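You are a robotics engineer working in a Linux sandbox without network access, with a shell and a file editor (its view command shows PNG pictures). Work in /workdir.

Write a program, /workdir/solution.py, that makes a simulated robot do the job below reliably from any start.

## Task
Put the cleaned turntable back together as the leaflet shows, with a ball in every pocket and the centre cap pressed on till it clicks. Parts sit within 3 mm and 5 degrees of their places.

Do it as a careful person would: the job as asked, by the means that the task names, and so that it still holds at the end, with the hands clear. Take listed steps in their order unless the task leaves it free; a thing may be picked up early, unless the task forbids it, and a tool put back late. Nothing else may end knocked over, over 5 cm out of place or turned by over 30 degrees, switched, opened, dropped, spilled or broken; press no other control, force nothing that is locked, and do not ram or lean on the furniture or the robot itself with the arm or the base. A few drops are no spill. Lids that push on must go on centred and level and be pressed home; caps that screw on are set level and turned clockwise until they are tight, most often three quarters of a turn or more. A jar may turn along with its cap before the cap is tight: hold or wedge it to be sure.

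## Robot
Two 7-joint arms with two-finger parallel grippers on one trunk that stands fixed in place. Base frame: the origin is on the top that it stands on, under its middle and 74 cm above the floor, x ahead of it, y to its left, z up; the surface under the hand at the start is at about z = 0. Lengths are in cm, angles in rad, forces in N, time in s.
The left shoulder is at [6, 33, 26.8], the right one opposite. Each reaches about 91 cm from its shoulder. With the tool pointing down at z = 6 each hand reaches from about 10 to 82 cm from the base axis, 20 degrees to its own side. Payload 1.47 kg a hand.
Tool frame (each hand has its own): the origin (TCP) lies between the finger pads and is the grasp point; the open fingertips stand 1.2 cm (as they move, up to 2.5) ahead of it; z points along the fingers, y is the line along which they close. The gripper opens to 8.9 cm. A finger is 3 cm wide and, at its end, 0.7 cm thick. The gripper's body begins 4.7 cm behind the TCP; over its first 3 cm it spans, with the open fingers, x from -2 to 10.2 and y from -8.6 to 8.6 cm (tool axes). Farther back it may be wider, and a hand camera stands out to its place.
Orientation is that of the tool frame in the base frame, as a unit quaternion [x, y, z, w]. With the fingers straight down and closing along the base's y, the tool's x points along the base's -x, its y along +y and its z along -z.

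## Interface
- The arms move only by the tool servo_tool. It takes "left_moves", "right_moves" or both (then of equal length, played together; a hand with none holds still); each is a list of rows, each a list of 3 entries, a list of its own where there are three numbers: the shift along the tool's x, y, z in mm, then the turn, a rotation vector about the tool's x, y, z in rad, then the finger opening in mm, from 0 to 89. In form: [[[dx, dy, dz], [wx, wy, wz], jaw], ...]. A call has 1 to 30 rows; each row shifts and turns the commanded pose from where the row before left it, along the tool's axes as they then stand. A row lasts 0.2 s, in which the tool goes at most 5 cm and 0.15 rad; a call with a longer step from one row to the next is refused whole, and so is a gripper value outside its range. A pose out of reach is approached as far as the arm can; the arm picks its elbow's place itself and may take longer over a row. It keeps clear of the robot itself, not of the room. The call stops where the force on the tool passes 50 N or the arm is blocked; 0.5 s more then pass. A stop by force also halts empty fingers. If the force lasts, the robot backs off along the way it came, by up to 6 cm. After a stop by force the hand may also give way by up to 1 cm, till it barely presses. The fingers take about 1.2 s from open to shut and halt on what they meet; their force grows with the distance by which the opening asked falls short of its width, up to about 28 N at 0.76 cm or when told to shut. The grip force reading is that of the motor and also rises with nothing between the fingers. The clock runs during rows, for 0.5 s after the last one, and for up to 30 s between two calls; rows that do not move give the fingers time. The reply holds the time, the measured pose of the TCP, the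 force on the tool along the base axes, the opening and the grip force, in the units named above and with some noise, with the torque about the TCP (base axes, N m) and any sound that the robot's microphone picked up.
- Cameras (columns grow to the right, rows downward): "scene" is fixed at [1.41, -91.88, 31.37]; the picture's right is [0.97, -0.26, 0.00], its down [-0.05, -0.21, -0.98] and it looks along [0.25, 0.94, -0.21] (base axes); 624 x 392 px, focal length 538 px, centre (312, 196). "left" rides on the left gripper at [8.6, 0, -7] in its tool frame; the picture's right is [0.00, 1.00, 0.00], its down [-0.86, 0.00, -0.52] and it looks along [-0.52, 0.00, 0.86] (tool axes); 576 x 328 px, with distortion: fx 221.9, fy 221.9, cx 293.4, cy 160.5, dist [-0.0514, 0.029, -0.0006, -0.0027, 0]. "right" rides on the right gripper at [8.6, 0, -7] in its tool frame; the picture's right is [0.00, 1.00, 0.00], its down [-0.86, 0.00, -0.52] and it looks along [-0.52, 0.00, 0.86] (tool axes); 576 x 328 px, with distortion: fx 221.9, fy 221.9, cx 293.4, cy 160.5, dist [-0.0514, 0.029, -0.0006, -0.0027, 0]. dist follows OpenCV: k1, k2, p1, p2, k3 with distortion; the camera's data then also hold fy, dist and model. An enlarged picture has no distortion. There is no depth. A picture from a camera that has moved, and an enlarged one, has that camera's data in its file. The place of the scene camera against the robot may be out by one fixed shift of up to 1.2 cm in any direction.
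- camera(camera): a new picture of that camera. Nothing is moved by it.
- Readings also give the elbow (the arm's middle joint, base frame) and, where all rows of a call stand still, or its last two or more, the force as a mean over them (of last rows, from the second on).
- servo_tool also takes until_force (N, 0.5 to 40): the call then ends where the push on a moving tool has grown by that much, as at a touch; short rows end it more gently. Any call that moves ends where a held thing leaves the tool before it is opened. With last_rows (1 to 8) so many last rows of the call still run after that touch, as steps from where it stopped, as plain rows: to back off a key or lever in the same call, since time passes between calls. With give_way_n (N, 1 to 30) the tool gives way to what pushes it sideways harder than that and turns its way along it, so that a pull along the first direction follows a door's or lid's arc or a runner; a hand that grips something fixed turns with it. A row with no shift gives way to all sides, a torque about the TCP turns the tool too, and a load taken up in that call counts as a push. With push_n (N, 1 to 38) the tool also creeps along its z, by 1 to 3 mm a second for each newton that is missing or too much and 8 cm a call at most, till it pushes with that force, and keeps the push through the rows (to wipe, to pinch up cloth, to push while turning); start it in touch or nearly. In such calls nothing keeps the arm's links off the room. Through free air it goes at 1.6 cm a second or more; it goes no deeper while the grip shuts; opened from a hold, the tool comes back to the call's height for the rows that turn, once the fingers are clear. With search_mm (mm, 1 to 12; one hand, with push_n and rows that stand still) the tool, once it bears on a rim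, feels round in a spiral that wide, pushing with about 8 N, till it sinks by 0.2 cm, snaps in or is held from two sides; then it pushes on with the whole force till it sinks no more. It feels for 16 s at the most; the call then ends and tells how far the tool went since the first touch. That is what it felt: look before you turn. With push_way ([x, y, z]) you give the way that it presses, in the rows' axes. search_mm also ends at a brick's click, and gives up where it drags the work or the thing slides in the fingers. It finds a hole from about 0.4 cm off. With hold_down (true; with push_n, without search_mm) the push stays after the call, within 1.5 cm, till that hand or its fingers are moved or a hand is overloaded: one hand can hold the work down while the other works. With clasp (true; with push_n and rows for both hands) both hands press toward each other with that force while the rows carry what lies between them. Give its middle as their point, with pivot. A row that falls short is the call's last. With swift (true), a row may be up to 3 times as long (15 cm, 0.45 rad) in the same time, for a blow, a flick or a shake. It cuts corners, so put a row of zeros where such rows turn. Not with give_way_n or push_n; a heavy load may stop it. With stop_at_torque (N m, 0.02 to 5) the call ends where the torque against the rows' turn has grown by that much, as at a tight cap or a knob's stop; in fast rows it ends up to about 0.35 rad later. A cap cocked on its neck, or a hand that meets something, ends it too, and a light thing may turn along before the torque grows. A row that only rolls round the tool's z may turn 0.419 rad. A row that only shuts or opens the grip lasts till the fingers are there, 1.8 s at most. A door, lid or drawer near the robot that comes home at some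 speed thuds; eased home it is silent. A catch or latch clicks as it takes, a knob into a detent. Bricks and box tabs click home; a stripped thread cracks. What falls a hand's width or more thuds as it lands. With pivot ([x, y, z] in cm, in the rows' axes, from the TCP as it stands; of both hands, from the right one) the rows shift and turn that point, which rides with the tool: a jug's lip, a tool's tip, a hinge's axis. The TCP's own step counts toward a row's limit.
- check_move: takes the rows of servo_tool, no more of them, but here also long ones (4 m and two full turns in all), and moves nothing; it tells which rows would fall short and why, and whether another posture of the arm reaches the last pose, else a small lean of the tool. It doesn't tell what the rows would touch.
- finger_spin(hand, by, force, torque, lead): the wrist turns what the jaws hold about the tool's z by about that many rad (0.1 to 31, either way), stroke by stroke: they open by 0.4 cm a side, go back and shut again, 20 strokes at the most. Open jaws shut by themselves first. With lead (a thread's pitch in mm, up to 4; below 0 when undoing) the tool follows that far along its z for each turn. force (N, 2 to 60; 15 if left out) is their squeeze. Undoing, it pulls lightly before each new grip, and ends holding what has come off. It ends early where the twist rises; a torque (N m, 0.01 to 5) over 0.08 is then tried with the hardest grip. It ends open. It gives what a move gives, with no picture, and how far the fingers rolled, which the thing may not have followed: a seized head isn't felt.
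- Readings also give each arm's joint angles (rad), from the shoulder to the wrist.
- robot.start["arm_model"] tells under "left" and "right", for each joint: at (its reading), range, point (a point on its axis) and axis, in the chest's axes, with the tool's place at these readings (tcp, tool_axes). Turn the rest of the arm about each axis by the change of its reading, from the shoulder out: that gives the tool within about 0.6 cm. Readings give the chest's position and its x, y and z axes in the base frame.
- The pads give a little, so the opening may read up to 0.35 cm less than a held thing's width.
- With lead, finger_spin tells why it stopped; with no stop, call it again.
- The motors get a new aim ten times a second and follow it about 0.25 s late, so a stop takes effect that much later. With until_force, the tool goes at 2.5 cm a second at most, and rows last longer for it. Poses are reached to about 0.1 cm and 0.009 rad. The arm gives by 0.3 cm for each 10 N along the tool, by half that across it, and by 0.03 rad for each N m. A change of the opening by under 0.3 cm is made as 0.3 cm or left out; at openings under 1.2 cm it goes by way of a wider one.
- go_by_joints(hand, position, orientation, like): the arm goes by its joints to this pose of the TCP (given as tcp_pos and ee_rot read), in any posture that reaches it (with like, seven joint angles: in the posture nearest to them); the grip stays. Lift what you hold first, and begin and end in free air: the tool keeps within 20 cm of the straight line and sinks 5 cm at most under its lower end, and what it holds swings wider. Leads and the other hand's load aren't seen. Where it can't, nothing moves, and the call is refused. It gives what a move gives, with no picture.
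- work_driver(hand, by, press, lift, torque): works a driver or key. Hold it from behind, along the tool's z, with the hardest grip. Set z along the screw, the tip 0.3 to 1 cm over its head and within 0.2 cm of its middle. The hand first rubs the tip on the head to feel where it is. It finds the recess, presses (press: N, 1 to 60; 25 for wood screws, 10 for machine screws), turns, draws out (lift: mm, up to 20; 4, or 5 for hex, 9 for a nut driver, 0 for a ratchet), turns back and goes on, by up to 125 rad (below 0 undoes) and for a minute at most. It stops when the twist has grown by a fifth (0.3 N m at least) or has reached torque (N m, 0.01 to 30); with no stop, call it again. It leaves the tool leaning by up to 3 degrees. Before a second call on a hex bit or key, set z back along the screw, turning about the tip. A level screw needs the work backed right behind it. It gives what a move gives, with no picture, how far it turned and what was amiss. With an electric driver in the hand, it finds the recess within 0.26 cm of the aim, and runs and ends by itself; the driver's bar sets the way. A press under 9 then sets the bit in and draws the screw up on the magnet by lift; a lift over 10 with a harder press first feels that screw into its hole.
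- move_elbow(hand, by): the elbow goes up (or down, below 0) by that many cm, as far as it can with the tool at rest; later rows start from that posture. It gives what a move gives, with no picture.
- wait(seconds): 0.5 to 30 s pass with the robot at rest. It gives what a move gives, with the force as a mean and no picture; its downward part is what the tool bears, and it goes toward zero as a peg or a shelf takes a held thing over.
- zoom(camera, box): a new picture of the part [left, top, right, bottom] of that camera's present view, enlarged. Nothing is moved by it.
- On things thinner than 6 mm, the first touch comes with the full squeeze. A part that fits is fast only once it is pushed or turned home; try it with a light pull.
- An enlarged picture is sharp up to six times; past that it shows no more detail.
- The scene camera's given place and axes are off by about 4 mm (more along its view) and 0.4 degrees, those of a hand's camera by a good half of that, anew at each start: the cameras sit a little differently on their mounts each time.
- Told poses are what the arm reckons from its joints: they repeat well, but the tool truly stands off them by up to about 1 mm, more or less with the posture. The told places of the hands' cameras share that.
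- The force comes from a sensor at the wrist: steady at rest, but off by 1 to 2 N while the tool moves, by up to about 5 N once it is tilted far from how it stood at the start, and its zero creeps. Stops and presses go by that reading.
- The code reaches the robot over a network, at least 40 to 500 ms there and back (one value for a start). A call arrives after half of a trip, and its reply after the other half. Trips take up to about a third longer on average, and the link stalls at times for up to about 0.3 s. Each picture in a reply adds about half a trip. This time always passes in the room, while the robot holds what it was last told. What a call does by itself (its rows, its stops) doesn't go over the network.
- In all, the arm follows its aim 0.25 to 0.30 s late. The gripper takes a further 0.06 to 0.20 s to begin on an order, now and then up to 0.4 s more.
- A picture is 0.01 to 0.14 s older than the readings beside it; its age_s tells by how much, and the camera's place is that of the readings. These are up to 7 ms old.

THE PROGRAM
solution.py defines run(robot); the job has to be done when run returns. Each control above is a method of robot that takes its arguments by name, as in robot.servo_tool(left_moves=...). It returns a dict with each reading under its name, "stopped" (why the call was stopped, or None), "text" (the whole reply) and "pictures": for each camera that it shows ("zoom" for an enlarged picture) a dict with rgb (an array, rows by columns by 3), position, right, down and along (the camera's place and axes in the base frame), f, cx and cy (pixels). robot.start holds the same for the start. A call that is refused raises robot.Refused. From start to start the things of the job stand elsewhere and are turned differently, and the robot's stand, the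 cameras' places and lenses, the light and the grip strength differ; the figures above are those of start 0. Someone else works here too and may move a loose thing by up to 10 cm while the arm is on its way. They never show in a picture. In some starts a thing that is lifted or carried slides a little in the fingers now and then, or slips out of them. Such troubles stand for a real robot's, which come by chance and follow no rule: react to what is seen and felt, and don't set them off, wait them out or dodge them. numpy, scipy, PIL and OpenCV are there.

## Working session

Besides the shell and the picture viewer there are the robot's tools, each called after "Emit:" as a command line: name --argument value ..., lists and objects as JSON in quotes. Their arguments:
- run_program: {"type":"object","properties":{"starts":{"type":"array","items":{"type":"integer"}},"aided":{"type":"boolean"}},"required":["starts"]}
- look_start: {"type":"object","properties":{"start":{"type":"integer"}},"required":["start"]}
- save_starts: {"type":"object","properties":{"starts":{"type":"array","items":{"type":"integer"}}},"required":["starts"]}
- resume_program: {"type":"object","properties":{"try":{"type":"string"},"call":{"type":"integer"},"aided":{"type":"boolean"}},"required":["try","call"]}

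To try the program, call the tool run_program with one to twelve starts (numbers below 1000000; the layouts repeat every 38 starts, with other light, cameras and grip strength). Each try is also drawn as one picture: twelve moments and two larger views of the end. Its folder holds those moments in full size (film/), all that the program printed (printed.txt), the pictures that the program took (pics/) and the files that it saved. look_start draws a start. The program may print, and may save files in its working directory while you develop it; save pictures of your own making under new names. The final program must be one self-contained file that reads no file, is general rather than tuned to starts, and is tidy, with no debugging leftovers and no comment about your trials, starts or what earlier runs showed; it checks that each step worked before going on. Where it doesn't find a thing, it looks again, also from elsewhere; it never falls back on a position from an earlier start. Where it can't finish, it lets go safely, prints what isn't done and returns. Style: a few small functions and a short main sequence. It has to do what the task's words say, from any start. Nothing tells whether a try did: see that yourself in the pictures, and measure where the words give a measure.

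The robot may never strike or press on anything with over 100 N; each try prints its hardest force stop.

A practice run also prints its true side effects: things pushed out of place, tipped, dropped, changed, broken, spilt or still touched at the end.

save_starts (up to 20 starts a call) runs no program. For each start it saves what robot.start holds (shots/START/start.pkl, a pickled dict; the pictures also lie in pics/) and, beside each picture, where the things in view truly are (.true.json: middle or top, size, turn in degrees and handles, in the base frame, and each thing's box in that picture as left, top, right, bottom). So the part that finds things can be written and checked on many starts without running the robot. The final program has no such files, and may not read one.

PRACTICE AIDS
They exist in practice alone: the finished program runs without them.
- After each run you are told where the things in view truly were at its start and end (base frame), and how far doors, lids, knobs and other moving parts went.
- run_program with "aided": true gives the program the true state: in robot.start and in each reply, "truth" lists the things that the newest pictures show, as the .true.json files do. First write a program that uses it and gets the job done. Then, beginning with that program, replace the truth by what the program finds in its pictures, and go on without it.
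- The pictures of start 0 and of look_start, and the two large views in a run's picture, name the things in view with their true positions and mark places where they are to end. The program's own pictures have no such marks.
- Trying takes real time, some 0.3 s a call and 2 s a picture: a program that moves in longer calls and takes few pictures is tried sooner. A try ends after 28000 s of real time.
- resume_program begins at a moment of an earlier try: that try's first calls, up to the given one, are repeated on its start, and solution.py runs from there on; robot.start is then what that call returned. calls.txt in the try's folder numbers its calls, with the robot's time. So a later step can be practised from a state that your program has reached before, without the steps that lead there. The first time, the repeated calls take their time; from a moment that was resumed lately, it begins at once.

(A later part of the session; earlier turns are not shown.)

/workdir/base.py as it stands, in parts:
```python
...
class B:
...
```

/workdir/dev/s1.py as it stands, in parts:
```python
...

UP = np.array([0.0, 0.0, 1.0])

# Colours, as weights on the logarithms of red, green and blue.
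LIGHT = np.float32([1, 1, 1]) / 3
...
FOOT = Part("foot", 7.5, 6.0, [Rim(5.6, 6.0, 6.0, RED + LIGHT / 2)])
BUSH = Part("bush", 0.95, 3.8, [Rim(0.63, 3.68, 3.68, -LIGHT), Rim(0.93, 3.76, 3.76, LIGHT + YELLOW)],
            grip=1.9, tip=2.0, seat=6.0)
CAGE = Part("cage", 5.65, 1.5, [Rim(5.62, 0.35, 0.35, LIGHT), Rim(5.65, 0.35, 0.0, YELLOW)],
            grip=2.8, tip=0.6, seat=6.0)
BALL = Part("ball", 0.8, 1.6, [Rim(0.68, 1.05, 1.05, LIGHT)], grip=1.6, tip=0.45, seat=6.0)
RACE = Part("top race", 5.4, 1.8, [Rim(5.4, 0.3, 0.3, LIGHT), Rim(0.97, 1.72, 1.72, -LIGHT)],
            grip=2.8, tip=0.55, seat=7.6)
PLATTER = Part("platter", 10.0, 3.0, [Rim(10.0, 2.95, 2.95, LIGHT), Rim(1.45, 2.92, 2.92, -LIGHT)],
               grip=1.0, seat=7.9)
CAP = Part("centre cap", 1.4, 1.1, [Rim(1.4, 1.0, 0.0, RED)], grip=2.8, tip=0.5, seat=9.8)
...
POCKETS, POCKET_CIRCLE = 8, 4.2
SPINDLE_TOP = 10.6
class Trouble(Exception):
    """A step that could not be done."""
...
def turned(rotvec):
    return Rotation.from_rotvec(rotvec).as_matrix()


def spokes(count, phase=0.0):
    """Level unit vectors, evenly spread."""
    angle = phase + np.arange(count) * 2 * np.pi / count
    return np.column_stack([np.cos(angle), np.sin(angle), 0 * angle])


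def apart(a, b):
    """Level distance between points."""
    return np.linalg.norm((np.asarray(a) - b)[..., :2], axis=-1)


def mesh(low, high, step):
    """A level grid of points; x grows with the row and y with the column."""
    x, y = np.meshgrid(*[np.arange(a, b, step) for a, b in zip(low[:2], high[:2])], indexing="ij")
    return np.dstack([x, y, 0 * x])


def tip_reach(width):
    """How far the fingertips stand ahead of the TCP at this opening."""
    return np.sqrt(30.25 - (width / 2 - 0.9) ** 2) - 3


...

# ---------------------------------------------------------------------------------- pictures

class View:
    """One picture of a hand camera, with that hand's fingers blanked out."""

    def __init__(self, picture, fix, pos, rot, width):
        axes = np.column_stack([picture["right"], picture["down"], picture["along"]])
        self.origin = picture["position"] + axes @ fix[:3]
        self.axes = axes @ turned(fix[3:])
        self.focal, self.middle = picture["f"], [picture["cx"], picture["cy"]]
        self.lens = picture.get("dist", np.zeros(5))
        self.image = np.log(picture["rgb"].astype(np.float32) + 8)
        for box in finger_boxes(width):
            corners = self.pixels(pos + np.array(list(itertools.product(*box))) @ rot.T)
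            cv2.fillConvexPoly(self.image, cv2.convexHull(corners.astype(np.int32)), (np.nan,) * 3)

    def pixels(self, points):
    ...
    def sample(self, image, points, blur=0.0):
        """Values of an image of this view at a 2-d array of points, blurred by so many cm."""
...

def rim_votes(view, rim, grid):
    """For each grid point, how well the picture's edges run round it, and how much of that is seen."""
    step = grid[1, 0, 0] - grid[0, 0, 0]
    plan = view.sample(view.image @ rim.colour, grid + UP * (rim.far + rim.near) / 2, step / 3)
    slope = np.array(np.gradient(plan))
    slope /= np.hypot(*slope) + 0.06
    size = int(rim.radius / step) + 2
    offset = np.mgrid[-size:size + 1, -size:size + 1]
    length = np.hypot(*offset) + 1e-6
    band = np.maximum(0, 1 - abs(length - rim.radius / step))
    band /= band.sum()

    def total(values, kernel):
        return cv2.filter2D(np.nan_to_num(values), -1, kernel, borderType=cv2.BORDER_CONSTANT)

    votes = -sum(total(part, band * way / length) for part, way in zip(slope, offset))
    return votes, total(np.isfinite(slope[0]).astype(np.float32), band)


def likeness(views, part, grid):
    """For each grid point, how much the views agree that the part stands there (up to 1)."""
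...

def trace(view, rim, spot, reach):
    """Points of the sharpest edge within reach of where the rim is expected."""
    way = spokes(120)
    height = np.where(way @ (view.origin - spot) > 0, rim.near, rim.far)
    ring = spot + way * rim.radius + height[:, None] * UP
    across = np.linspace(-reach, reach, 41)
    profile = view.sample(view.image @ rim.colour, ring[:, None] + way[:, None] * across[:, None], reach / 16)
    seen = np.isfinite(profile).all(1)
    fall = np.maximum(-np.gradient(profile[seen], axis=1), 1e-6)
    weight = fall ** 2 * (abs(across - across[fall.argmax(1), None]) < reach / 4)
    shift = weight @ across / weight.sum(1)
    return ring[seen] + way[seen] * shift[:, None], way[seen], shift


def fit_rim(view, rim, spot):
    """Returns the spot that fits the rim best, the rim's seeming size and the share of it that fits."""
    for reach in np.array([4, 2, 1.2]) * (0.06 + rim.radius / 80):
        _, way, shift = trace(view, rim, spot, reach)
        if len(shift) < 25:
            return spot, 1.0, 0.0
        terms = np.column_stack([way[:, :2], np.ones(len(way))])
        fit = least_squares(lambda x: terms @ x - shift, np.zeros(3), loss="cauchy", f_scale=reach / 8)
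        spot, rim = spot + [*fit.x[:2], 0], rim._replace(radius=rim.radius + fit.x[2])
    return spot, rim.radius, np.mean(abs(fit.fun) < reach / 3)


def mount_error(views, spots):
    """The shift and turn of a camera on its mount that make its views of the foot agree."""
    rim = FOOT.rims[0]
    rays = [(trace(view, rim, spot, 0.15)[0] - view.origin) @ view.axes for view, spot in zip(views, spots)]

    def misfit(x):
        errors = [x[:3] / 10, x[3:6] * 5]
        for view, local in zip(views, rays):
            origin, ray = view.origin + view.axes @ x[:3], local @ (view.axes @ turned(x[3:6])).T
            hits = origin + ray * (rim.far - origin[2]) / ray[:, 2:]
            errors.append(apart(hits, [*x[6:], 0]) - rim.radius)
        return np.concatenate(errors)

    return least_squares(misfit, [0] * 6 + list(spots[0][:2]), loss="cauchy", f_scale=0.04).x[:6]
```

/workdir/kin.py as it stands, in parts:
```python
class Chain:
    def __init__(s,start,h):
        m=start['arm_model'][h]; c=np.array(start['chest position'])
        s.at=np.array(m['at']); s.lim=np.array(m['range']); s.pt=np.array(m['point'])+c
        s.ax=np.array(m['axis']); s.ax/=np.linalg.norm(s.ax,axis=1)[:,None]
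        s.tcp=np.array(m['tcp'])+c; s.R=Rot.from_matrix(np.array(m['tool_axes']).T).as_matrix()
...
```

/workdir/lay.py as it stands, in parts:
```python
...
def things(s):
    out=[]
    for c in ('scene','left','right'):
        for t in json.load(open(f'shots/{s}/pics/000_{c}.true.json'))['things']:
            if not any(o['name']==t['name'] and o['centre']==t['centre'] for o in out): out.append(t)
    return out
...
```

```bash
cd /workdir/dev && python3 - <<'EOF'
s=open('s1.py').read()
a=s.index('def fit_rim'); 
s=s[:a]+'''def fit_rim(view, rim, spot):
    """Returns the spot that fits the rim best, the rim's seeming radius and the share that fits."""
    for reach in np.array([4, 2, 1.2]) * (0.06 + rim.radius / 80):
        _, way, shift = trace(view, rim, spot, reach)
        if len(shift) < 25:
            return spot, rim.radius, 0.0
        terms = np.column_stack([way[:, :2], np.ones(len(way))])
        fit = least_squares(lambda x: terms @ x - shift, np.zeros(3), loss="cauchy", f_scale=reach / 8)
        spot, rim = spot + [*fit.x[:2], 0], rim._replace(radius=rim.radius + fit.x[2])
    return spot, rim.radius, np.mean(abs(fit.fun) < reach / 3)


def recognise(view, part, guess, slack):
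    """The part's spot within slack of the guess and at its height, or None if it is not there."""
    span = part.radius + slack + 0.5
    grid = mesh(guess - span, guess + span, min(0.25, part.radius / 6)) + UP * guess[2]
    score = likeness([view], part, grid) * (apart(grid, guess) <= slack)
    rim = part.rims[0]
    spot, radius, share = fit_rim(view, rim, grid[np.unravel_index(score.argmax(), score.shape)])
    right_size = abs(radius - rim.radius) < 0.12 + rim.radius / 20
    return spot if score.max() > 0.25 and share > 0.4 and right_size else None


def mount_error(views, spots):
    """The shift and turn of a camera on its mount that make its views of the foot agree."""
    rim = FOOT.rims[0]
    rays = [(trace(view, rim, spot, 0.15)[0] - view.origin) @ view.axes for view, spot in zip(views, spots)]

    def misfit(x):
        errors = [x[:3] / 0.3, x[3:6] / 0.005]
        for view, local in zip(views, rays):
            origin, ray = view.origin + view.axes @ x[:3], local @ (view.axes @ turned(x[3:6])).T
            hits = origin + ray * (rim.far - origin[2]) / ray[:, 2:]
            errors.append((apart(hits, [*x[6:], 0]) - rim.radius) / 0.1)
        return np.concatenate(errors)

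    return least_squares(misfit, [0] * 6 + list(spots[0][:2]), loss="soft_l1", f_scale=0.5).x[:6]


def bulk(views, grid):
    """How high things may stand on each grid point, as the table is not seen past them."""
    middle = grid[30:110, 40:-40]
    hidden, heights = np.ones(grid.shape[:2], bool), np.zeros(grid.shape[:2])
    tables = []
    for view in views:
        tone = cv2.blur(view.image, (3, 3)) - np.nanmedian(view.sample(view.image, middle), axis=(0, 1))
        light = tone @ LIGHT
        table = (light < 0.45) & (abs(tone - light[..., None]).max(2) < 0.16)
        tables.append(ndimage.binary_opening(table, np.ones((5, 5))).astype(np.float32))
    for level in np.arange(0.5, 27, 1.5):
        for view, table in zip(views, tables):
            hidden &= ~(view.sample(table, grid + UP * level) > 0.9)
        heights[hidden] = level + 1.5
    return heights


def as_wedges(heights, step):
    """Fills each patch of a height map out to a block whose front leans back like a leaflet."""
    wedges = np.zeros_like(heights)
    patches, _ = ndimage.label(heights > 0)
    for number, box in enumerate(ndimage.find_objects(patches), 1):
        patch = patches[box] == number
        depth = np.maximum.accumulate(patch).cumsum(0) * step
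        wedge = np.minimum((depth > 0) * 1.5 + depth * 1.4, np.median(heights[box][patch]))
        wedges[box] = np.maximum(wedges[box], wedge)
    return wedges
'''
s=s.replace('''    """One picture of a hand camera, with that hand's fingers blanked out."""

    def __init__(self, picture, fix, pos, rot, width):''','''    """One picture of a hand camera; fix is the camera's shift and turn on its mount."""

    def __init__(self, picture, fix):''')
s=s.replace('''        for box in finger_boxes(width):
            corners = self.pixels(pos + np.array(list(itertools.product(*box))) @ rot.T)
            cv2.fillConvexPoly(self.image, cv2.convexHull(corners.astype(np.int32)), (np.nan,) * 3)
''','''
    def blank(self, points):
        """Leaves out what a body with these corners covers."""
        outline = cv2.convexHull(self.pixels(points).astype(np.int32))
        cv2.fillConvexPoly(self.image, outline, (np.nan,) * 3)
''')
a=s.index('def tip_reach'); b=s.index('# ---------------------------------------------------------------------------------- pictures')
s=s[:a]+'''def facing(yaw, tilt=0.0, roll=0.0):
    """Fingers down with the camera toward yaw; tilt leans the wrist that way, roll to its side."""
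    return Rotation.from_euler("ZYX", [yaw, tilt, roll]).as_matrix() @ FLIP


def tip_reach(width):
    """How far the fingertips stand ahead of the TCP at this opening."""
    return np.sqrt(30.25 - (width / 2 - 0.9) ** 2) - 3


def filled(box, step):
    """Points that fill a box, given as its three ranges."""
    return np.array(list(itertools.product(*[np.linspace(a, b, int(abs(b - a) / step) + 2) for a, b in box])))


def finger_boxes(width):
    """Boxes round the fingers and their links, in the tool frame."""
    half, tip = width / 2, tip_reach(width)
    return [((-1.5, 1.5), (side * half, side * (half + out)), (tip - back, tip - front))
            for side in (-1, 1) for out, front, back in ((0.7, 0, 1), (1.3, 1, 4), (3, 4, 6), (4.8, 6, 9))]


def hand_points(width):
    """Points that fill the fingers, the gripper's body, the camera and the wrist, in the tool frame."""
    solid = [((-2, 2), (-4.8, 4.8), (-8, -4.7)), ((0, 10.2), (-2, 2), (-10, -6.3)),
             ((-5.5, 5.5), (-5, 5), (-32, -8))]
    return np.vstack([filled(box, 1.2) for box in finger_boxes(width)] + [filled(box, 2.5) for box in solid])


def part_points(part):
    """Points that outline a part, from its spot."""
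    return np.vstack([spokes(24) * part.radius * share + UP * height
                      for share in (0.3, 0.65, 1) for height in (0, part.height)])


'''+s[b:]
s=s.replace('UP = np.array([0.0, 0.0, 1.0])\n','UP = np.array([0.0, 0.0, 1.0])\nFLIP = np.diag([1.0, -1.0, -1.0])\n')
open('s1.py','w').write(s)
EOF
cat > s2.py <<'EOF'


# ---------------------------------------------------------------------------------- arms

def rows_between(start, poses, jaws, step, turn=0.14):
    """Servo rows from the pose `start` through the poses, while the opening goes through jaws."""
    rows, (pos, rot) = [], start
    for (next_pos, next_rot), jaw, next_jaw in zip(poses, jaws, jaws[1:]):
        shift, spin = next_pos - pos, Rotation.from_matrix(rot.T @ next_rot).as_rotvec()
        count = int(max(np.linalg.norm(shift) / step, np.linalg.norm(spin) / turn)) + 1
        for opening in np.linspace(jaw, next_jaw, count + 1)[1:]:
            rows.append([(rot.T @ shift * 10 / count).tolist(), (spin / count).tolist(), float(opening * 10)])
            rot = rot @ turned(spin / count)
        pos = next_pos
    return rows


class Arm:
    """One arm: pos and rot are its commanded pose, tcp and axes the measured one."""

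    def __init__(self, robot, side):
        self.robot, self.side = robot, side
        model = robot.start["arm_model"][side]
        self.base = np.array(model["point"][0]) * [1, 1, 0]
        self.sense = np.sign(model["axis"][0][2])
        self.fix, self.calibrated = np.zeros(6), False
        self.jaw, self.parked = 8.9, False
        self.part, self.offset = None, None  # what it holds, and that part's spot in the tool frame
        self.read(robot.start, trust=1)
        self.first = View(robot.start["pictures"][side], self.fix), self.tcp, self.axes

    def read(self, reply, trust=0.3):
        self.reply = reply
        self.tcp = np.array(reply[f"{self.side}_tcp_pos"])
        self.axes = Rotation.from_quat(reply[f"{self.side}_ee_rot"]).as_matrix()
        self.force = np.array(reply[f"{self.side}_wrist_force"])
        self.width = reply[f"{self.side}_width"]
        if trust == 1:
            self.pos, self.rot = self.tcp, self.axes
        self.pos = self.pos + trust * (self.tcp - self.pos)
        self.rot = self.rot @ turned(trust * Rotation.from_matrix(self.rot.T @ self.axes).as_rotvec())

    def servo(self, rows, **guard):
        return self.robot.servo_tool(**{f"{self.side}_moves": rows}, **guard)

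    def follow(self, poses, jaw=None, step=4.5, turn=0.14):
        """Goes through the poses in free air; tells whether it got there."""
        jaws = np.linspace(self.jaw, self.jaw if jaw is None else jaw, len(poses) + 1)
        rows = rows_between((self.pos, self.rot), poses, jaws, step, turn)
        self.jaw, self.parked = jaws[-1], False
        for first in range(0, len(rows), 30):
            reply = self.servo(rows[first:first + 30])
            if reply["stopped"]:
                break
        self.pos, self.rot = poses[-1]
        there = np.linalg.norm(reply[f"{self.side}_tcp_pos"] - self.pos) < 0.6 and not reply["stopped"]
        self.read(reply, trust=0.3 if there else 1)
        return there

    def shift(self, by, **how):
        return self.follow([(self.pos + by, self.rot)], **how)

    def feel(self, by, force, step=0.4):
        """Goes straight on till it is pushed back with that force; returns the way that is left."""
        length = np.linalg.norm(by)
        rows = rows_between((self.pos, self.rot), [(self.pos + by, self.rot)], [self.jaw] * 2,
                            max(step, length / 29))
        self.read(self.servo(rows, until_force=force), trust=0)
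        gone = (self.tcp - self.pos) @ by / length
        self.pos = self.pos + by * (gone / length if self.reply["stopped"] else 1)
        return length - gone

    def set_jaw(self, opening):
        self.jaw = opening
        self.read(self.servo([[[0, 0, 0], [0, 0, 0], opening * 10]]), trust=0)

    def can_follow(self, poses):
        rows = rows_between((self.pos, self.rot), poses, [self.jaw] * (len(poses) + 1), np.inf, np.inf)
        try:
            return "short" not in self.robot.check_move(**{f"{self.side}_moves": rows})["text"]
        except self.robot.Refused:
            return False

    def bearing(self, pos):
        return np.arctan2(pos[1] - self.base[1], pos[0] - self.base[0])

    def polar(self, pos, rot):
        """A pose as bearing and distance from the arm's base, height, twist, tilt and roll."""
        yaw, tilt, roll = Rotation.from_matrix(rot @ FLIP).as_euler("ZYX")
        twist = (yaw - self.bearing(pos) + np.pi) % (2 * np.pi) - np.pi
        return np.array([self.bearing(pos), apart(pos, self.base), pos[2], twist, tilt, roll])

    def pose(self, bearing, distance, height, twist, tilt=0.0, roll=0.0):
        return self.base + spokes(1, bearing)[0] * distance + UP * height, facing(bearing + twist, tilt, roll)

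    def strain(self, pos, rot):
        """A cost that grows as the wrist comes too near, goes too far or twists toward its stop."""
        out = apart(pos - 27 * rot[:, 2], self.base)
        return max(0, 26 - out) / 3 + max(0, out - 58) / 4 + (self.polar(pos, rot)[3] / 2.6) ** 4

    def settle_posture(self, pos, rot):
        """Goes by the joints to a pose high over the table, with the elbow straight up."""
        bearing, _, _, twist, _, _ = self.polar(pos, rot)
        like = [float(self.sense * bearing), -0.5, 0, 2.1, 0, 1.5, float(-self.sense * twist)]
        self.read(self.robot.go_by_joints(hand=self.side, position=pos.tolist(), like=like,
                                          orientation=Rotation.from_matrix(rot).as_quat().tolist()), trust=1)

    def holds(self):
        return self.part is not None and abs(self.width - self.part.grip + 0.1) < 0.4

    def load_spot(self):
        return self.tcp + self.axes @ self.offset

    def outline(self):
        """Points of the hand and of what it holds, in the tool frame."""
        load = [part_points(self.part) @ self.axes + self.offset] if self.part else []
        return np.vstack([hand_points(max(self.width, self.jaw))] + load)

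    def look(self, at=None, radius=0.0):
        """A picture, enlarged round a point if one is given, with the fingers left out."""
        if at is None:
            picture = self.robot.camera(camera=self.side)["pictures"][self.side]
        else:
            first, pos, rot = self.first
            pixels = first.pixels(pos + (at + spokes(16) * radius - self.tcp) @ self.axes @ rot.T)
            size = first.image.shape[1::-1]
            low = np.clip(pixels.min(0), 0, np.subtract(size, 40))
            high = np.clip(pixels.max(0), low + 40, size)
            picture = self.robot.zoom(camera=self.side, box=[int(v) for v in (*low, *high)])["pictures"]["zoom"]
        view = View(picture, self.fix)
        for box in finger_boxes(self.width):
            view.blank(self.tcp + filled(box, np.inf) @ self.axes.T)
        return view

    def locate(self, part, guess, slack):
        """Looks closely for a part that is not in this hand; returns its spot or None."""
        view = self.look(guess + UP * part.rims[0].far, part.radius + slack + 0.5)
        if self.part:
            view.blank(self.load_spot() + part_points(self.part) * [1.05, 1.05, 1])
        return recognise(view, part, guess, slack)


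# ---------------------------------------------------------------------------------- the table

class Bench:
    """What stands where, and how the arms get about between it."""
    LOW, HIGH, STEP = np.array([-10.0, -85.0]), np.array([80.0, 85.0]), 0.5

    def __init__(self, robot):
        self.arms = [Arm(robot, side) for side in ("left", "right")]
        self.grid = mesh(self.LOW, self.HIGH, self.STEP)
        self.clutter = np.zeros(self.grid.shape[:2])
        self.axis = None  # the foot's spot
        self.mounted = [FOOT]
        self.loose = []  # (part, spot), the likeliest first
        self.misses = []  # (part, spot) where a close look did not find it
        self.surveys = 0

    def top(self):
        """The part that shows best where the turntable stands, and its spot."""
        part = [part for part in self.mounted if part.radius > 5][-1]
        return part, self.axis + UP * part.seat

    def survey(self):
        """Looks over the whole table, from other places each time, and notes what is where."""
        views, shift = [], [0, -7, 5, -3][self.surveys % 4]
        self.surveys += 1
        for arm in self.arms:
            self.make_way(arm)
            side = np.sign(arm.base[1])
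            for y, yaw in ((45, -1), (45, 1), (12, 1), (12, -1)):
                pos = np.array([36 + shift, side * (y + abs(shift)), 35])
                self.travel(arm, pos, facing(side * yaw * np.pi / 2), jaw=8.9)
                views.append(arm.look())
        self.note(views)

    def note(self, views):
        grid = mesh(self.LOW, self.HIGH, self.STEP / 2)
        part = [part for part in self.mounted if part.radius > 5][-1]
        score = likeness(views, part, grid + UP * part.seat)
        if score.max() < 0.25:
            return
        self.axis = grid[np.unravel_index(score.argmax(), score.shape)]
        free = (apart(grid, self.axis) > 7.5) & (apart(grid, [0, 0, 0]) > 6)
        for arm in self.arms:
            free &= apart(grid, arm.base) > 7
        self.loose = []
        self.note_parts(views, (CAGE, PLATTER, RACE), grid, free)
        heights = bulk(views, self.grid) * ndimage.binary_erosion(free[::2, ::2], iterations=5, border_value=1)
        heights *= ndimage.binary_opening(heights > 0, np.ones((7, 7)))
        self.clutter = as_wedges(heights, self.STEP)
        free &= np.kron(self.clutter, np.ones((2, 2))) == 0
        self.note_parts(views, (CAP, BUSH, BALL), grid, free)

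    def note_parts(self, views, parts, grid, free):
        for part in parts:
            count = (POCKETS if part is BALL else 1) - self.mounted.count(part)
            score = likeness(views, part, grid) if count else None
            for missed, spot in self.misses if count else []:
                score[(apart(grid, spot) < 1.5) & (missed is part)] *= 0.6
            for _ in range(count):
                best = np.unravel_index((score * free).argmax(), free.shape)
                if score[best] > 0.2:
                    self.loose.append((part, grid[best]))
                    free &= apart(grid, grid[best]) > part.radius + 0.7

    def find(self, part):
        """Where such a part lies; looks again if none is known."""
        for _ in range(3):
            for kind, spot in self.loose:
                if kind is part:
                    return spot
            self.survey()
        raise Trouble(f"no {part.name} is to be seen on the table")

    def forget(self, spot):
        self.loose = [(part, other) for part, other in self.loose if other is not spot]

    def heights(self, but=None):
        """A map of how high things stand, without the loose part at the spot `but`."""
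        heights = np.where(self.clutter > 0, self.clutter, -9.0)
        discs = [(spot, part.radius, part.height) for part, spot in self.loose if spot is not but]
        if self.axis is not None:
            discs += [(self.axis, part.radius, part.seat + part.height) for part in self.mounted[1:]]
            discs += [(self.axis, 7.5, 2.0), (self.axis, 6.0, FOOT.height), (self.axis, 0.6, SPINDLE_TOP)]
        for spot, radius, height in discs:
            heights[(apart(self.grid, spot) < radius + 0.2) & (heights < height)] = height
        return heights

    def gauge(self, margin, but=None):
        """A function that tells by how much points must rise to clear all things by the margin."""
        size = 2 * round(margin / self.STEP) + 1
        heights = cv2.dilate(self.heights(but), cv2.getStructuringElement(cv2.MORPH_ELLIPSE, (size, size)))

        def rise(points):
            cells = np.clip(np.rint((points[:, :2] - self.LOW) / self.STEP), 0, np.subtract(heights.shape, 1))
            return (heights[tuple(cells.astype(int).T)] + margin - points[:, 2]).max()

        return rise

    def crowding(self, but=None):
        """A function that gives a cost for how near points come to things."""
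        gauges = [(self.gauge(margin, but), weight) for margin, weight in ((0, 8), (0.5, 4), (1, 2), (2.5, 1))]
        return lambda points: sum(weight * np.tanh(max(0, rise(points))) for rise, weight in gauges)

    def route(self, arm, start, end, outline):
        """Poses that lead up, round the arm's base just high enough to clear all things, and down."""
        way = np.linspace(arm.polar(*start), arm.polar(*end), 25)
        rise, height = self.gauge(2.0), max(start[0][2], end[0][2])
        way[:, 2] = height
        poses = [arm.pose(*stage) for stage in way]
        lift = max(0, *(rise(pos + outline @ rot.T) for pos, rot in poses))
        return [(pos + UP * lift, rot) for pos, rot in poses[::4]] + [end]

    def travel(self, arm, pos, rot, **how):
        return arm.follow(self.route(arm, (arm.pos, arm.rot), (pos, rot), arm.outline()), **how)

    def make_way(self, busy=None):
        """Parks the other arm, or both."""
        for arm in self.arms:
            if arm is not busy and not arm.parked:
                self.travel(arm, *parking(arm))
                arm.parked = True


def parking(arm):
    return arm.pose(np.sign(arm.base[1]) * 0.7, 32, 34, 0.0)
EOF
cat > t4.py <<'EOF'
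import sys,pickle,glob,time,types
exec(open('/workdir/dev/s1.py').read()+open('/workdir/dev/s2.py').read())
warnings.simplefilter('ignore')
np.set_printoptions(precision=2,suppress=True,linewidth=170)
NAME={FOOT:'turntable foot',BUSH:'brass bush',CAGE:'ball cage',BALL:'steel ball',RACE:'top race',PLATTER:'turntable platter',CAP:'centre cap'}
STARTS=[0,3,6,8,11,14,17,22,24,27,28,36]
def loadv(f,fix=np.zeros(6)):
    p=pickle.load(open(f,'rb')); st=p['state']
    h=min(('left','right'),key=lambda h:abs(np.linalg.norm(st[h+'_tcp_pos']-p['position'])-11.1))
    v=View(p,fix); v.p=p; v.h=h; v.tcp=np.array(st[h+'_tcp_pos']); R=Rotation.from_quat(st[h+'_ee_rot']).as_matrix()
    for box in finger_boxes(st[h+'_width']): v.blank(v.tcp+filled(box,np.inf)@R.T)
    return v
def truth(V):
    out=[]
    for v in V[::-1]:
        for t in v.p['truth']:
            if not any(o['name']==t['name'] and np.allclose(o['centre'],t['centre'],atol=.5) for o in out): out.append(t)
    return out
if __name__=='__main__':
  TT=[]
  for s in STARTS:
    V=[loadv(f'/workdir/runs/010_start{s}/sv{i}.pkl') for i in range(8)]; T=truth(V)
    b=Bench(types.SimpleNamespace(start=pickle.load(open(f'/workdir/shots/{s}/start.pkl','rb'))))
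    t=time.time(); b.note(V); t=time.time()-t
    out=f'{s:2d} {t:.1f}s n={len(b.loose)}'
    for part,sp in [(FOOT,b.axis)]+b.loose:
        d=min(apart(sp,np.array(t['centre'])) for t in T if t['name']==NAME[part]); out+=f' {part.name[-4:]} {d:.1f}'+(f'@{sp[:2]}' if d>1 else '')
    print(out)
    TT.append(cv2.applyColorMap((np.maximum(b.heights(),-2)*8+16).astype(np.uint8),cv2.COLORMAP_JET)[::-1,::-1])
  cv2.imwrite('/workdir/a.png',np.vstack([np.hstack(TT[i:i+4]) for i in range(0,12,4)]))
EOF
python3 t4.py
```

```text
 0 6.0s n=13 foot 0.3 cage 0.2 tter 0.1 race 0.2  cap 0.1 bush 0.2 ball 0.2 ball 0.2 ball 0.2 ball 0.4 ball 0.1 ball 0.2 ball 0.3 ball 5.8@[53.75 -3.25]
 3 5.6s n=13 foot 0.1 cage 0.1 tter 0.3 race 0.5  cap 0.1 bush 0.0 ball 0.2 ball 0.1 ball 0.1 ball 0.0 ball 0.3 ball 0.2 ball 8.1@[54.25 27.25] ball 46.3@[ 53.25 -69.5 ]
 6 5.3s n=13 foot 0.1 cage 0.1 tter 0.0 race 0.3  cap 0.3 bush 0.2 ball 0.2 ball 0.1 ball 0.4 ball 0.3 ball 0.3 ball 0.2 ball 82.2@[34.5  61.25] ball 79.0@[36.75 58.25]
 8 5.5s n=13 foot 0.1 cage 0.1 tter 0.3 race 0.2  cap 0.4 bush 0.4 ball 0.1 ball 0.1 ball 0.2 ball 0.2 ball 0.1 ball 0.2 ball 0.1 ball 0.3
11 5.5s n=13 foot 0.3 cage 0.3 tter 0.3 race 0.1  cap 0.1 bush 0.1 ball 0.2 ball 0.3 ball 0.2 ball 0.3 ball 0.2 ball 0.1 ball 0.1 ball 0.1
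14 5.7s n=13 foot 0.1 cage 0.1 tter 0.2 race 0.3  cap 0.3 bush 0.2 ball 0.2 ball 0.3 ball 0.3 ball 0.4 ball 0.2 ball 0.1 ball 0.1 ball 5.4@[ 38.25 -20.25]
17 5.6s n=13 foot 0.3 cage 0.2 tter 0.2 race 0.2  cap 0.6 bush 0.1 ball 0.5 ball 0.2 ball 0.4 ball 0.5 ball 0.2 ball 0.2 ball 0.2 ball 10.5@[ 46.25 -17.  ]
22 5.7s n=13 foot 0.1 cage 0.1 tter 0.1 race 0.3  cap 0.3 bush 0.1 ball 0.3 ball 0.3 ball 0.4 ball 0.3 ball 0.3 ball 78.4@[37.  57.5] ball 7.1@[ 53.5 -13.5] ball 7.9@[ 38.25 -40.25]
24 5.8s n=13 foot 0.1 cage 0.2 tter 0.2 race 0.2  cap 0.2 bush 0.2 ball 0.1 ball 0.2 ball 0.1 ball 0.4 ball 0.2 ball 0.1 ball 0.2 ball 0.3
27 5.8s n=13 foot 0.1 cage 0.2 tter 0.0 race 0.1  cap 0.3 bush 0.1 ball 0.1 ball 0.2 ball 0.1 ball 0.3 ball 0.1 ball 8.4@[53.75 15.25] ball 0.1 ball 7.1@[53.75 13.5 ]
28 6.1s n=13 foot 0.3 cage 0.3 tter 0.1 race 0.3  cap 0.3 bush 0.1 ball 0.1 ball 0.1 ball 0.1 ball 0.2 ball 0.2 ball 0.1 ball 0.2 ball 10.1@[ 36.25 -16.75]
36 6.0s n=13 foot 0.3 cage 0.2 tter 0.2 race 0.3  cap 0.1 bush 0.3 ball 0.3 ball 0.3 ball 0.3 ball 0.2 ball 0.3 ball 0.1 ball 0.4 ball 0.2
```

View /workdir/a.png

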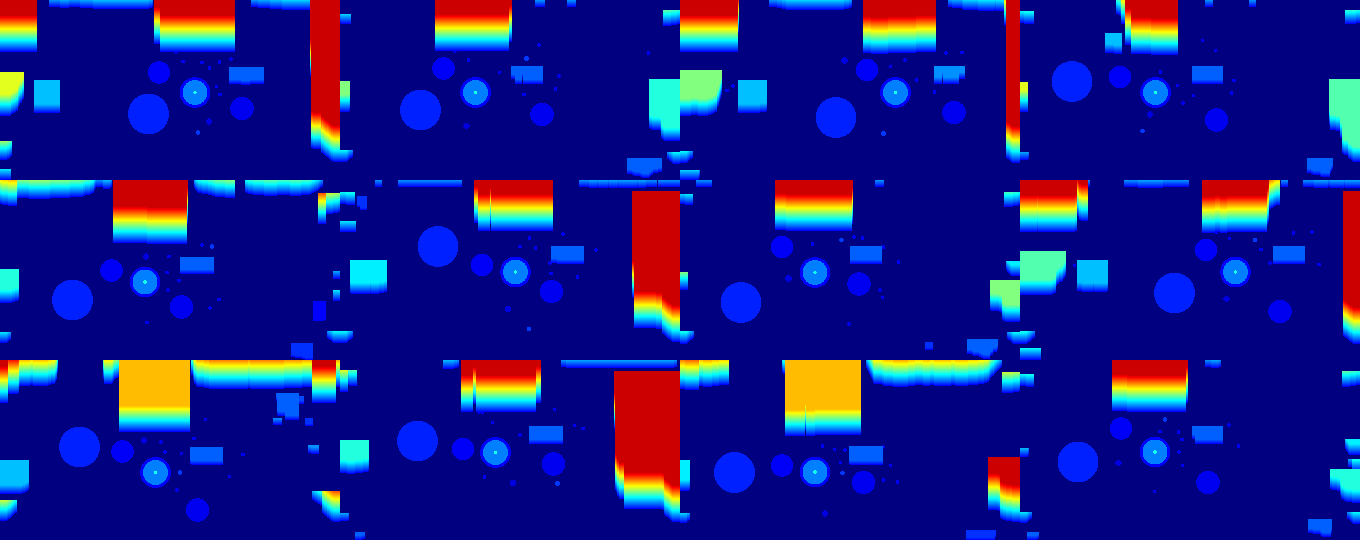

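```bash
cd /workdir/dev && python3 - <<'EOF'
s=open('s1.py').read()
s=s.replace('''    votes = -sum(total(part, band * way / length) for part, way in zip(slope, offset))
    return votes, total''','''    inward = -sum(total(part, band * way / length) for part, way in zip(slope, offset))
    one_sided = np.hypot(*[total(part, band) for part in slope]) if rim.radius < 2 else 0
    return ndimage.maximum_filter(inward - one_sided / 2, 3), total''')
s=s.replace('''        tables.append(ndimage.binary_opening(table, np.ones((5, 5))).astype(np.float32))''','''        patches, _ = ndimage.label(ndimage.binary_opening(table, np.ones((5, 5))))
        wide = np.bincount(patches.ravel()) > patches.size / 25
        tables.append(np.float32(wide[patches] & (patches > 0)))''')
open('s1.py','w').write(s)
s=open('s2.py').read()
s=s.replace('''        free &= np.kron(self.clutter, np.ones((2, 2))) == 0''','''        free &= np.kron(ndimage.maximum_filter(self.clutter, 3), np.ones((2, 2))) == 0''')
open('s2.py','w').write(s)
s=open('t4.py').read()
s=s.replace("    print(out)\n","""    G=mesh(b.LOW,b.HIGH,.25); S=likeness(V,BALL,G); tr=[np.array(t['centre']) for t in T if t['name']=='steel ball']
    fr=np.kron(ndimage.maximum_filter(b.heights(),3)<=1.6,np.ones((2,2)))>0
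    for c in tr: fr&=apart(G,c)>1.5
    i=np.unravel_index((S*fr).argmax(),S.shape)
    print(out,'|',np.sort([S[apart(G,c)<.7].max() for c in tr])[:3],round(S[i],2),G[i][:2])\n""")
open('t4.py','w').write(s)
EOF
python3 t4.py
```

```text
 0 7.2s n=13 foot 0.1 cage 0.4 tter 0.1 race 0.3  cap 0.1 bush 0.4 ball 0.4 ball 0.4 ball 0.2 ball 0.5 ball 0.3 ball 0.2 ball 0.3 ball 62.4@[25.5  52.75] | [0.48 0.64 0.69] 0.48 [25.5  52.75]
 3 6.5s n=13 foot 0.3 cage 0.3 tter 0.2 race 0.3  cap 0.2 bush 0.2 ball 0.3 ball 0.2 ball 0.3 ball 0.1 ball 0.2 ball 0.1 ball 0.3 ball 0.3 | [0.4  0.58 0.6 ] 0.43 [10. 37.]
 6 6.8s n=13 foot 0.1 cage 0.3 tter 0.3 race 0.1  cap 0.3 bush 0.2 ball 0.2 ball 0.1 ball 0.1 ball 0.2 ball 0.1 ball 0.2 ball 0.2 ball 0.2 | [0.49 0.55 0.59] 0.47 [36.5 58.5]
 8 7.0s n=13 foot 0.3 cage 0.3 tter 0.4 race 0.2  cap 0.4 bush 0.4 ball 0.2 ball 0.2 ball 0.2 ball 0.1 ball 0.2 ball 0.3 ball 0.1 ball 0.1 | [0.58 0.62 0.67] 0.42 [  9.75 -37.5 ]
11 7.0s n=13 foot 0.3 cage 0.1 tter 0.3 race 0.4  cap 0.3 bush 0.3 ball 0.2 ball 0.4 ball 0.3 ball 0.0 ball 0.0 ball 0.1 ball 0.3 ball 0.1 | [0.56 0.57 0.58] 0.43 [ 10. -37.]
14 6.8s n=13 foot 0.1 cage 0.4 tter 0.2 race 0.2  cap 0.3 bush 0.2 ball 0.4 ball 0.4 ball 0.4 ball 0.4 ball 0.4 ball 0.4 ball 0.3 ball 0.2 | [0.42 0.49 0.62] 0.4 [ 10.  -37.5]
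17 6.6s n=13 foot 0.3 cage 0.2 tter 0.1 race 0.2  cap 0.3 bush 0.2 ball 0.4 ball 0.3 ball 0.4 ball 0.1 ball 0.2 ball 0.5 ball 0.3 ball 0.2 | [0.47 0.48 0.5 ] 0.43 [1.   0.75]
22 6.6s n=13 foot 0.4 cage 0.4 tter 0.1 race 0.1  cap 0.2 bush 0.3 ball 0.4 ball 0.1 ball 0.0 ball 0.0 ball 0.2 ball 78.6@[37.25 57.75] ball 0.2 ball 0.3 | [0.43 0.47 0.52] 0.55 [37.25 57.75]
24 6.7s n=13 foot 0.1 cage 0.2 tter 0.2 race 0.1  cap 0.2 bush 0.2 ball 0.2 ball 0.3 ball 0.2 ball 0.3 ball 0.1 ball 0.3 ball 0.3 ball 0.3 | [0.57 0.67 0.68] 0.46 [ 10.   -37.25]
27 6.7s n=13 foot 0.1 cage 0.4 tter 0.3 race 0.3  cap 0.3 bush 0.1 ball 0.2 ball 0.1 ball 0.2 ball 0.3 ball 0.4 ball 0.2 ball 0.5 ball 29.8@[-7.5  -0.75] | [0.34 0.41 0.45] 0.45 [ 11.75 -33.5 ]
28 6.9s n=13 foot 0.3 cage 0.0 tter 0.3 race 0.1  cap 0.3 bush 0.2 ball 0.1 ball 0.4 ball 0.4 ball 0.4 ball 0.4 ball 0.2 ball 0.1 ball 0.3 | [0.45 0.53 0.64] 0.42 [10.  37.5]
36 7.0s n=13 foot 0.1 cage 0.2 tter 0.3 race 0.2  cap 0.2 bush 0.1 ball 0.2 ball 0.1 ball 0.2 ball 0.1 ball 0.2 ball 0.3 ball 0.2 ball 0.6 | [0.56 0.57 0.72] 0.43 [ 10.  -37.5]
```

View /workdir/a.png

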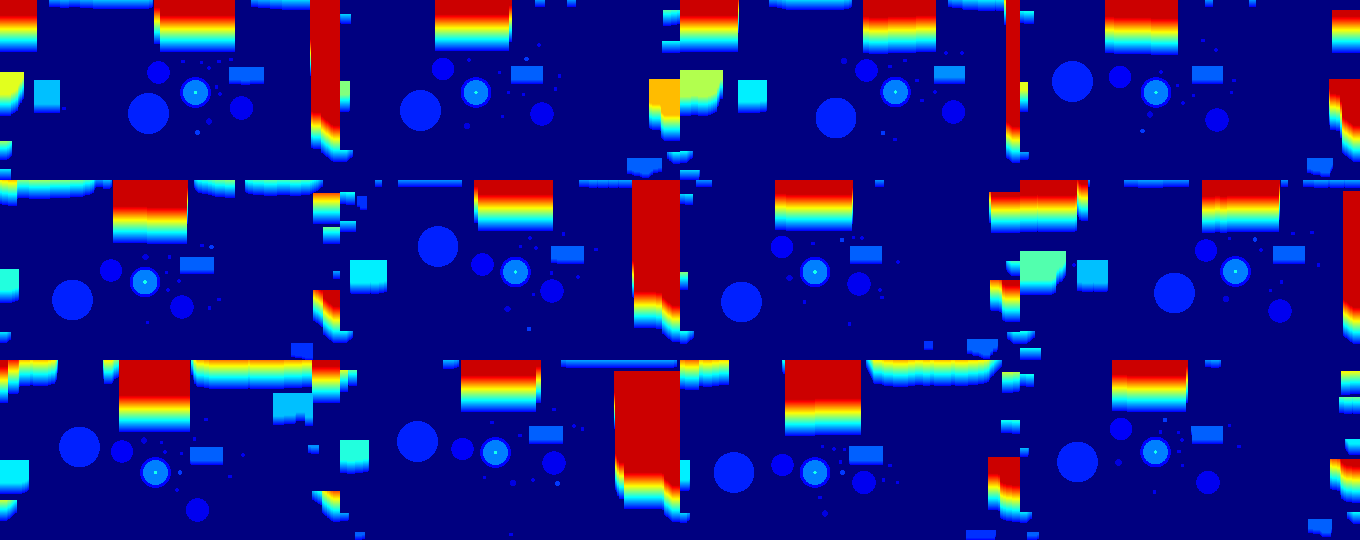

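```bash
cd /workdir/dev && cat > t5.py <<'EOF'
from t4 import *
def glint(view,grid,a=1.2,b=1.8):
    step=grid[1,0,0]-grid[0,0,0]
    plan=view.sample(view.image@LIGHT,grid+UP*1.05,step/3)
    size=int(b/step); L=np.hypot(*np.mgrid[-size:size+1,-size:size+1])*step
    seen=np.isfinite(plan); plan=np.where(seen,plan,0).astype(np.float32)
    pl=cv2.GaussianBlur(plan,(0,0),.25/step)
    c=pl-cv2.dilate(pl,np.uint8((L>a)&(L<b)))
    seen=ndimage.minimum_filter(seen,2*size+1)
    return ndimage.maximum_filter(np.clip(c,0,.5),3)*2*seen,seen*1.
for s in STARTS:
    V=[loadv(f'/workdir/runs/010_start{s}/sv{i}.pkl') for i in range(8)]; T=truth(V)
    G=mesh(Bench.LOW,Bench.HIGH,.25); tr=[np.array(t['centre']) for t in T if t['name']=='steel ball']
    W=[((v.origin-G)[...,2]/np.linalg.norm(v.origin-G,axis=-1))**4 for v in V]
    fr=(apart(G,[0,0,0])>6)&(apart(G,[6,33,0])>7)&(apart(G,[6,-33,0])>7)
    for t in T:
        if t['name'] in NAME.values(): fr&=apart(G,np.array(t['centre']))>t['size'][0]/2+.7
    out=f'{s:2d}'
    A=np.array([glint(v,G) for v in V]); B=np.array([rim_votes(v,BALL.rims[0],G) for v in V]); W=np.array(W)
    for S in ((A[:,0]*W).sum(0)/((A[:,1]*W).sum(0)+.1), (np.minimum(A[:,0],B[:,0])*W).sum(0)/((B[:,1]*W).sum(0)+.1),np.sort(np.minimum(A[:,0],B[:,0]),0)[-2:].mean(0)):
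        i=np.unravel_index((S*fr).argmax(),S.shape)
        out+=f' | {np.sort([S[apart(G,c)<.7].max() for c in tr])[:2]} {S[i]:.2f} {G[i][:2].round()}'
    print(out)
EOF
python3 t5.py
```

```text
 0 | [0.52 0.82] 0.20 [36. 60.] | [0.44 0.45] 0.20 [36. 60.] | [0.72 0.77] 0.23 [-4. 33.]
 3 | [0.52 0.83] 0.16 [-5. 10.] | [0.4  0.43] 0.13 [ 54. -85.] | [0.76 0.77] 0.36 [-5. 10.]
 6 | [0.62 0.74] 0.24 [-3. 34.] | [0.33 0.41] 0.19 [-4. 33.] | [0.74 0.76] 0.38 [ 53. -50.]
 8 | [0.82 0.85] 0.21 [-5. 26.] | [0.56 0.62] 0.23 [32. 85.] | [0.74 0.76] 0.36 [33. 38.]
11 | [0.56 0.7 ] 0.37 [-9. 55.] | [0.38 0.47] 0.27 [-10.  68.] | [0.64 0.72] 0.33 [26. 31.]
14 | [0.58 0.7 ] 0.30 [30. 71.] | [0.35 0.42] 0.30 [30. 71.] | [0.74 0.75] 0.57 [ 54. -28.]
17 | [0.61 0.61] 0.18 [ -4. -34.] | [0.32 0.46] 0.20 [33. 84.] | [0.58 0.67] 0.50 [18. 24.]
22 | [0.69 0.78] 0.19 [36. 54.] | [0.41 0.46] 0.18 [36. 54.] | [0.69 0.72] 0.37 [ 20. -31.]
24 | [0.57 0.81] 0.25 [24. 82.] | [0.51 0.66] 0.32 [24. 85.] | [0.63 0.76] 0.37 [19. -7.]
27 | [0.48 0.51] 0.18 [-4. 34.] | [0.33 0.35] 0.17 [30. 76.] | [0.75 0.75] 0.31 [32. -6.]
28 | [0.45 0.65] 0.18 [ -3. -33.] | [0.36 0.41] 0.17 [ 43. -85.] | [0.53 0.75] 0.34 [ 20. -16.]
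36 | [0.76 0.77] 0.20 [-4. 34.] | [0.54 0.57] 0.21 [32. 85.] | [0.7  0.76] 0.35 [-4. 11.]
```

```bash
cd /workdir/dev && python3 - <<'EOF'
s=open('s1.py').read()
a=s.index('def rim_votes'); b=s.index('def trace')
s=s[:a]+'''def rim_votes(view, grid, rim):
    """For each grid point, how well the picture's edges run round it, and how much of that is seen."""
    step = grid[1, 0, 0] - grid[0, 0, 0]
    plan = view.sample(view.image @ rim.colour, grid + UP * (rim.far + rim.near) / 2, step / 3)
    slope = np.array(np.gradient(plan))
    slope /= np.hypot(*slope) + 0.06
    size = int(rim.radius / step) + 2
    offset = np.mgrid[-size:size + 1, -size:size + 1]
    length = np.hypot(*offset) + 1e-6
    band = np.maximum(0, 1 - abs(length - rim.radius / step))
    band /= band.sum()

    def total(values, kernel):
        return cv2.filter2D(np.nan_to_num(values), -1, kernel, borderType=cv2.BORDER_CONSTANT)

    inward = -sum(total(part, band * way / length) for part, way in zip(slope, offset))
    return inward, total(np.isfinite(slope[0]).astype(np.float32), band)


def glint_votes(view, grid, rim):
    """For each grid point, how far it outshines all that lies round it, and whether that is seen."""
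    step = grid[1, 0, 0] - grid[0, 0, 0]
    plan = view.sample(view.image @ rim.colour, grid + UP * rim.far, 0.25)
    size = int(1.8 / step)
    length = np.hypot(*np.mgrid[-size:size + 1, -size:size + 1]) * step
    seen = ndimage.minimum_filter(np.isfinite(plan), 2 * size + 1)
    plan = np.nan_to_num(plan)
    lead = plan - cv2.dilate(plan, np.uint8((length > 1.2) & (length < 1.8)))
    return ndimage.maximum_filter(np.clip(2 * lead, 0, 1), 3) * seen, seen


def likeness(views, part, grid, vote=rim_votes):
    """For each grid point, how much the views agree that the part stands there (up to 1)."""
    rays = [view.origin - grid for view in views]
    weights = [(ray[..., 2] / np.linalg.norm(ray, axis=-1)) ** 4 for ray in rays]
    scores = []
    for rim in part.rims:
        votes, seen = sum(w * np.array(vote(view, grid, rim)) for view, w in zip(views, weights))
        scores.append(votes / (seen + 0.1))
    return np.min(scores, axis=0)


'''+s[b:]
open('s1.py','w').write(s)
s=open('s2.py').read()
s=s.replace("score = likeness(views, part, grid) if count else None","score = likeness(views, part, grid, glint_votes if part is BALL else rim_votes) if count else None")
s=s.replace("free = (apart(grid, self.axis) > 7.5) & (apart(grid, [0, 0, 0]) > 6)","free = (apart(grid, self.axis) > 7.5) & (apart(grid, [0, 0, 0]) > 6) & (grid[..., 0] > -2)")
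open('s2.py','w').write(s)
s=open('t4.py').read()
a=s.index("    out=f'{s:2d}"); b=s.index("    TT.append")
s=s[:a]+'''    out=f'{s:2d} {t:.1f}s n={len(b.loose)}'; G=mesh(b.LOW,b.HIGH,.25)
    for part,sp in [(FOOT,b.axis)]+b.loose:
        d=min(apart(sp,np.array(t['centre'])) for t in T if t['name']==NAME[part]); out+=(f' BAD {part.name} {d:.1f}@{sp[:2]}' if d>.8 else '')
    fr=(np.kron(ndimage.maximum_filter(b.clutter,3)==0,np.ones((2,2)))>0)&(G[...,0]>-2)&(apart(G,[0,0,0])>6)&(apart(G,[6,33,0])>7)&(apart(G,[6,-33,0])>7); big=fr|True
    for part in (FOOT,CAGE,PLATTER,RACE,CAP,BUSH,BALL):
        S=likeness(V,part,G,glint_votes if part is BALL else rim_votes); tr=[np.array(t['centre']) for t in T if t['name']==NAME[part]]
        for c in tr: m=apart(G,c)>part.radius+.7; fr&=m; big&=m
        out+=f' | {part.name[-4:]} {min(S[apart(G,c)<.8].max() for c in tr):.2f}/{(S*(big if part.radius>5 else fr)).max():.2f}'
    print(out)
'''+s[b:]
open('t4.py','w').write(s)
EOF
python3 t4.py
```

```text
 0 6.4s n=13 | foot 0.65/0.24 | cage 0.66/0.26 | tter 0.80/0.14 | race 0.73/0.18 |  cap 0.67/0.39 | bush 0.46/0.29 | ball 0.53/0.22
 3 6.2s n=13 | foot 0.58/0.20 | cage 0.66/0.24 | tter 0.63/0.12 | race 0.55/0.14 |  cap 0.59/0.32 | bush 0.58/0.15 | ball 0.55/0.11
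 6 6.2s n=13 | foot 0.60/0.23 | cage 0.56/0.25 | tter 0.70/0.14 | race 0.56/0.17 |  cap 0.68/0.32 | bush 0.34/0.12 | ball 0.71/0.16
 8 6.2s n=13 | foot 0.64/0.24 | cage 0.65/0.23 | tter 0.70/0.14 | race 0.65/0.19 |  cap 0.67/0.23 | bush 0.28/0.18 | ball 0.85/0.19
11 6.2s n=13 | foot 0.68/0.21 | cage 0.67/0.18 | tter 0.79/0.13 | race 0.69/0.17 |  cap 0.72/0.36 | bush 0.47/0.14 | ball 0.52/0.11
14 6.3s n=13 | foot 0.66/0.24 | cage 0.64/0.17 | tter 0.65/0.13 | race 0.50/0.19 |  cap 0.62/0.28 | bush 0.48/0.18 | ball 0.61/0.12
17 6.3s n=13 | foot 0.58/0.21 | cage 0.59/0.24 | tter 0.62/0.14 | race 0.51/0.15 |  cap 0.61/0.32 | bush 0.34/0.19 | ball 0.62/0.14
22 6.2s n=13 | foot 0.63/0.23 | cage 0.54/0.24 | tter 0.64/0.13 | race 0.63/0.18 |  cap 0.63/0.28 | bush 0.37/0.15 | ball 0.62/0.12
24 6.1s n=13 | foot 0.69/0.23 | cage 0.53/0.15 | tter 0.78/0.15 | race 0.68/0.19 |  cap 0.75/0.25 | bush 0.47/0.12 | ball 0.60/0.12
27 6.1s n=13 | foot 0.67/0.22 | cage 0.61/0.17 | tter 0.81/0.14 | race 0.71/0.18 |  cap 0.63/0.27 | bush 0.48/0.15 | ball 0.52/0.12
28 6.2s n=13 | foot 0.62/0.23 | cage 0.66/0.11 | tter 0.67/0.14 | race 0.63/0.18 |  cap 0.55/0.27 | bush 0.45/0.16 | ball 0.50/0.13
36 6.1s n=13 | foot 0.63/0.24 | cage 0.54/0.28 | tter 0.76/0.15 | race 0.63/0.14 |  cap 0.70/0.34 | bush 0.51/0.21 | ball 0.80/0.16
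```

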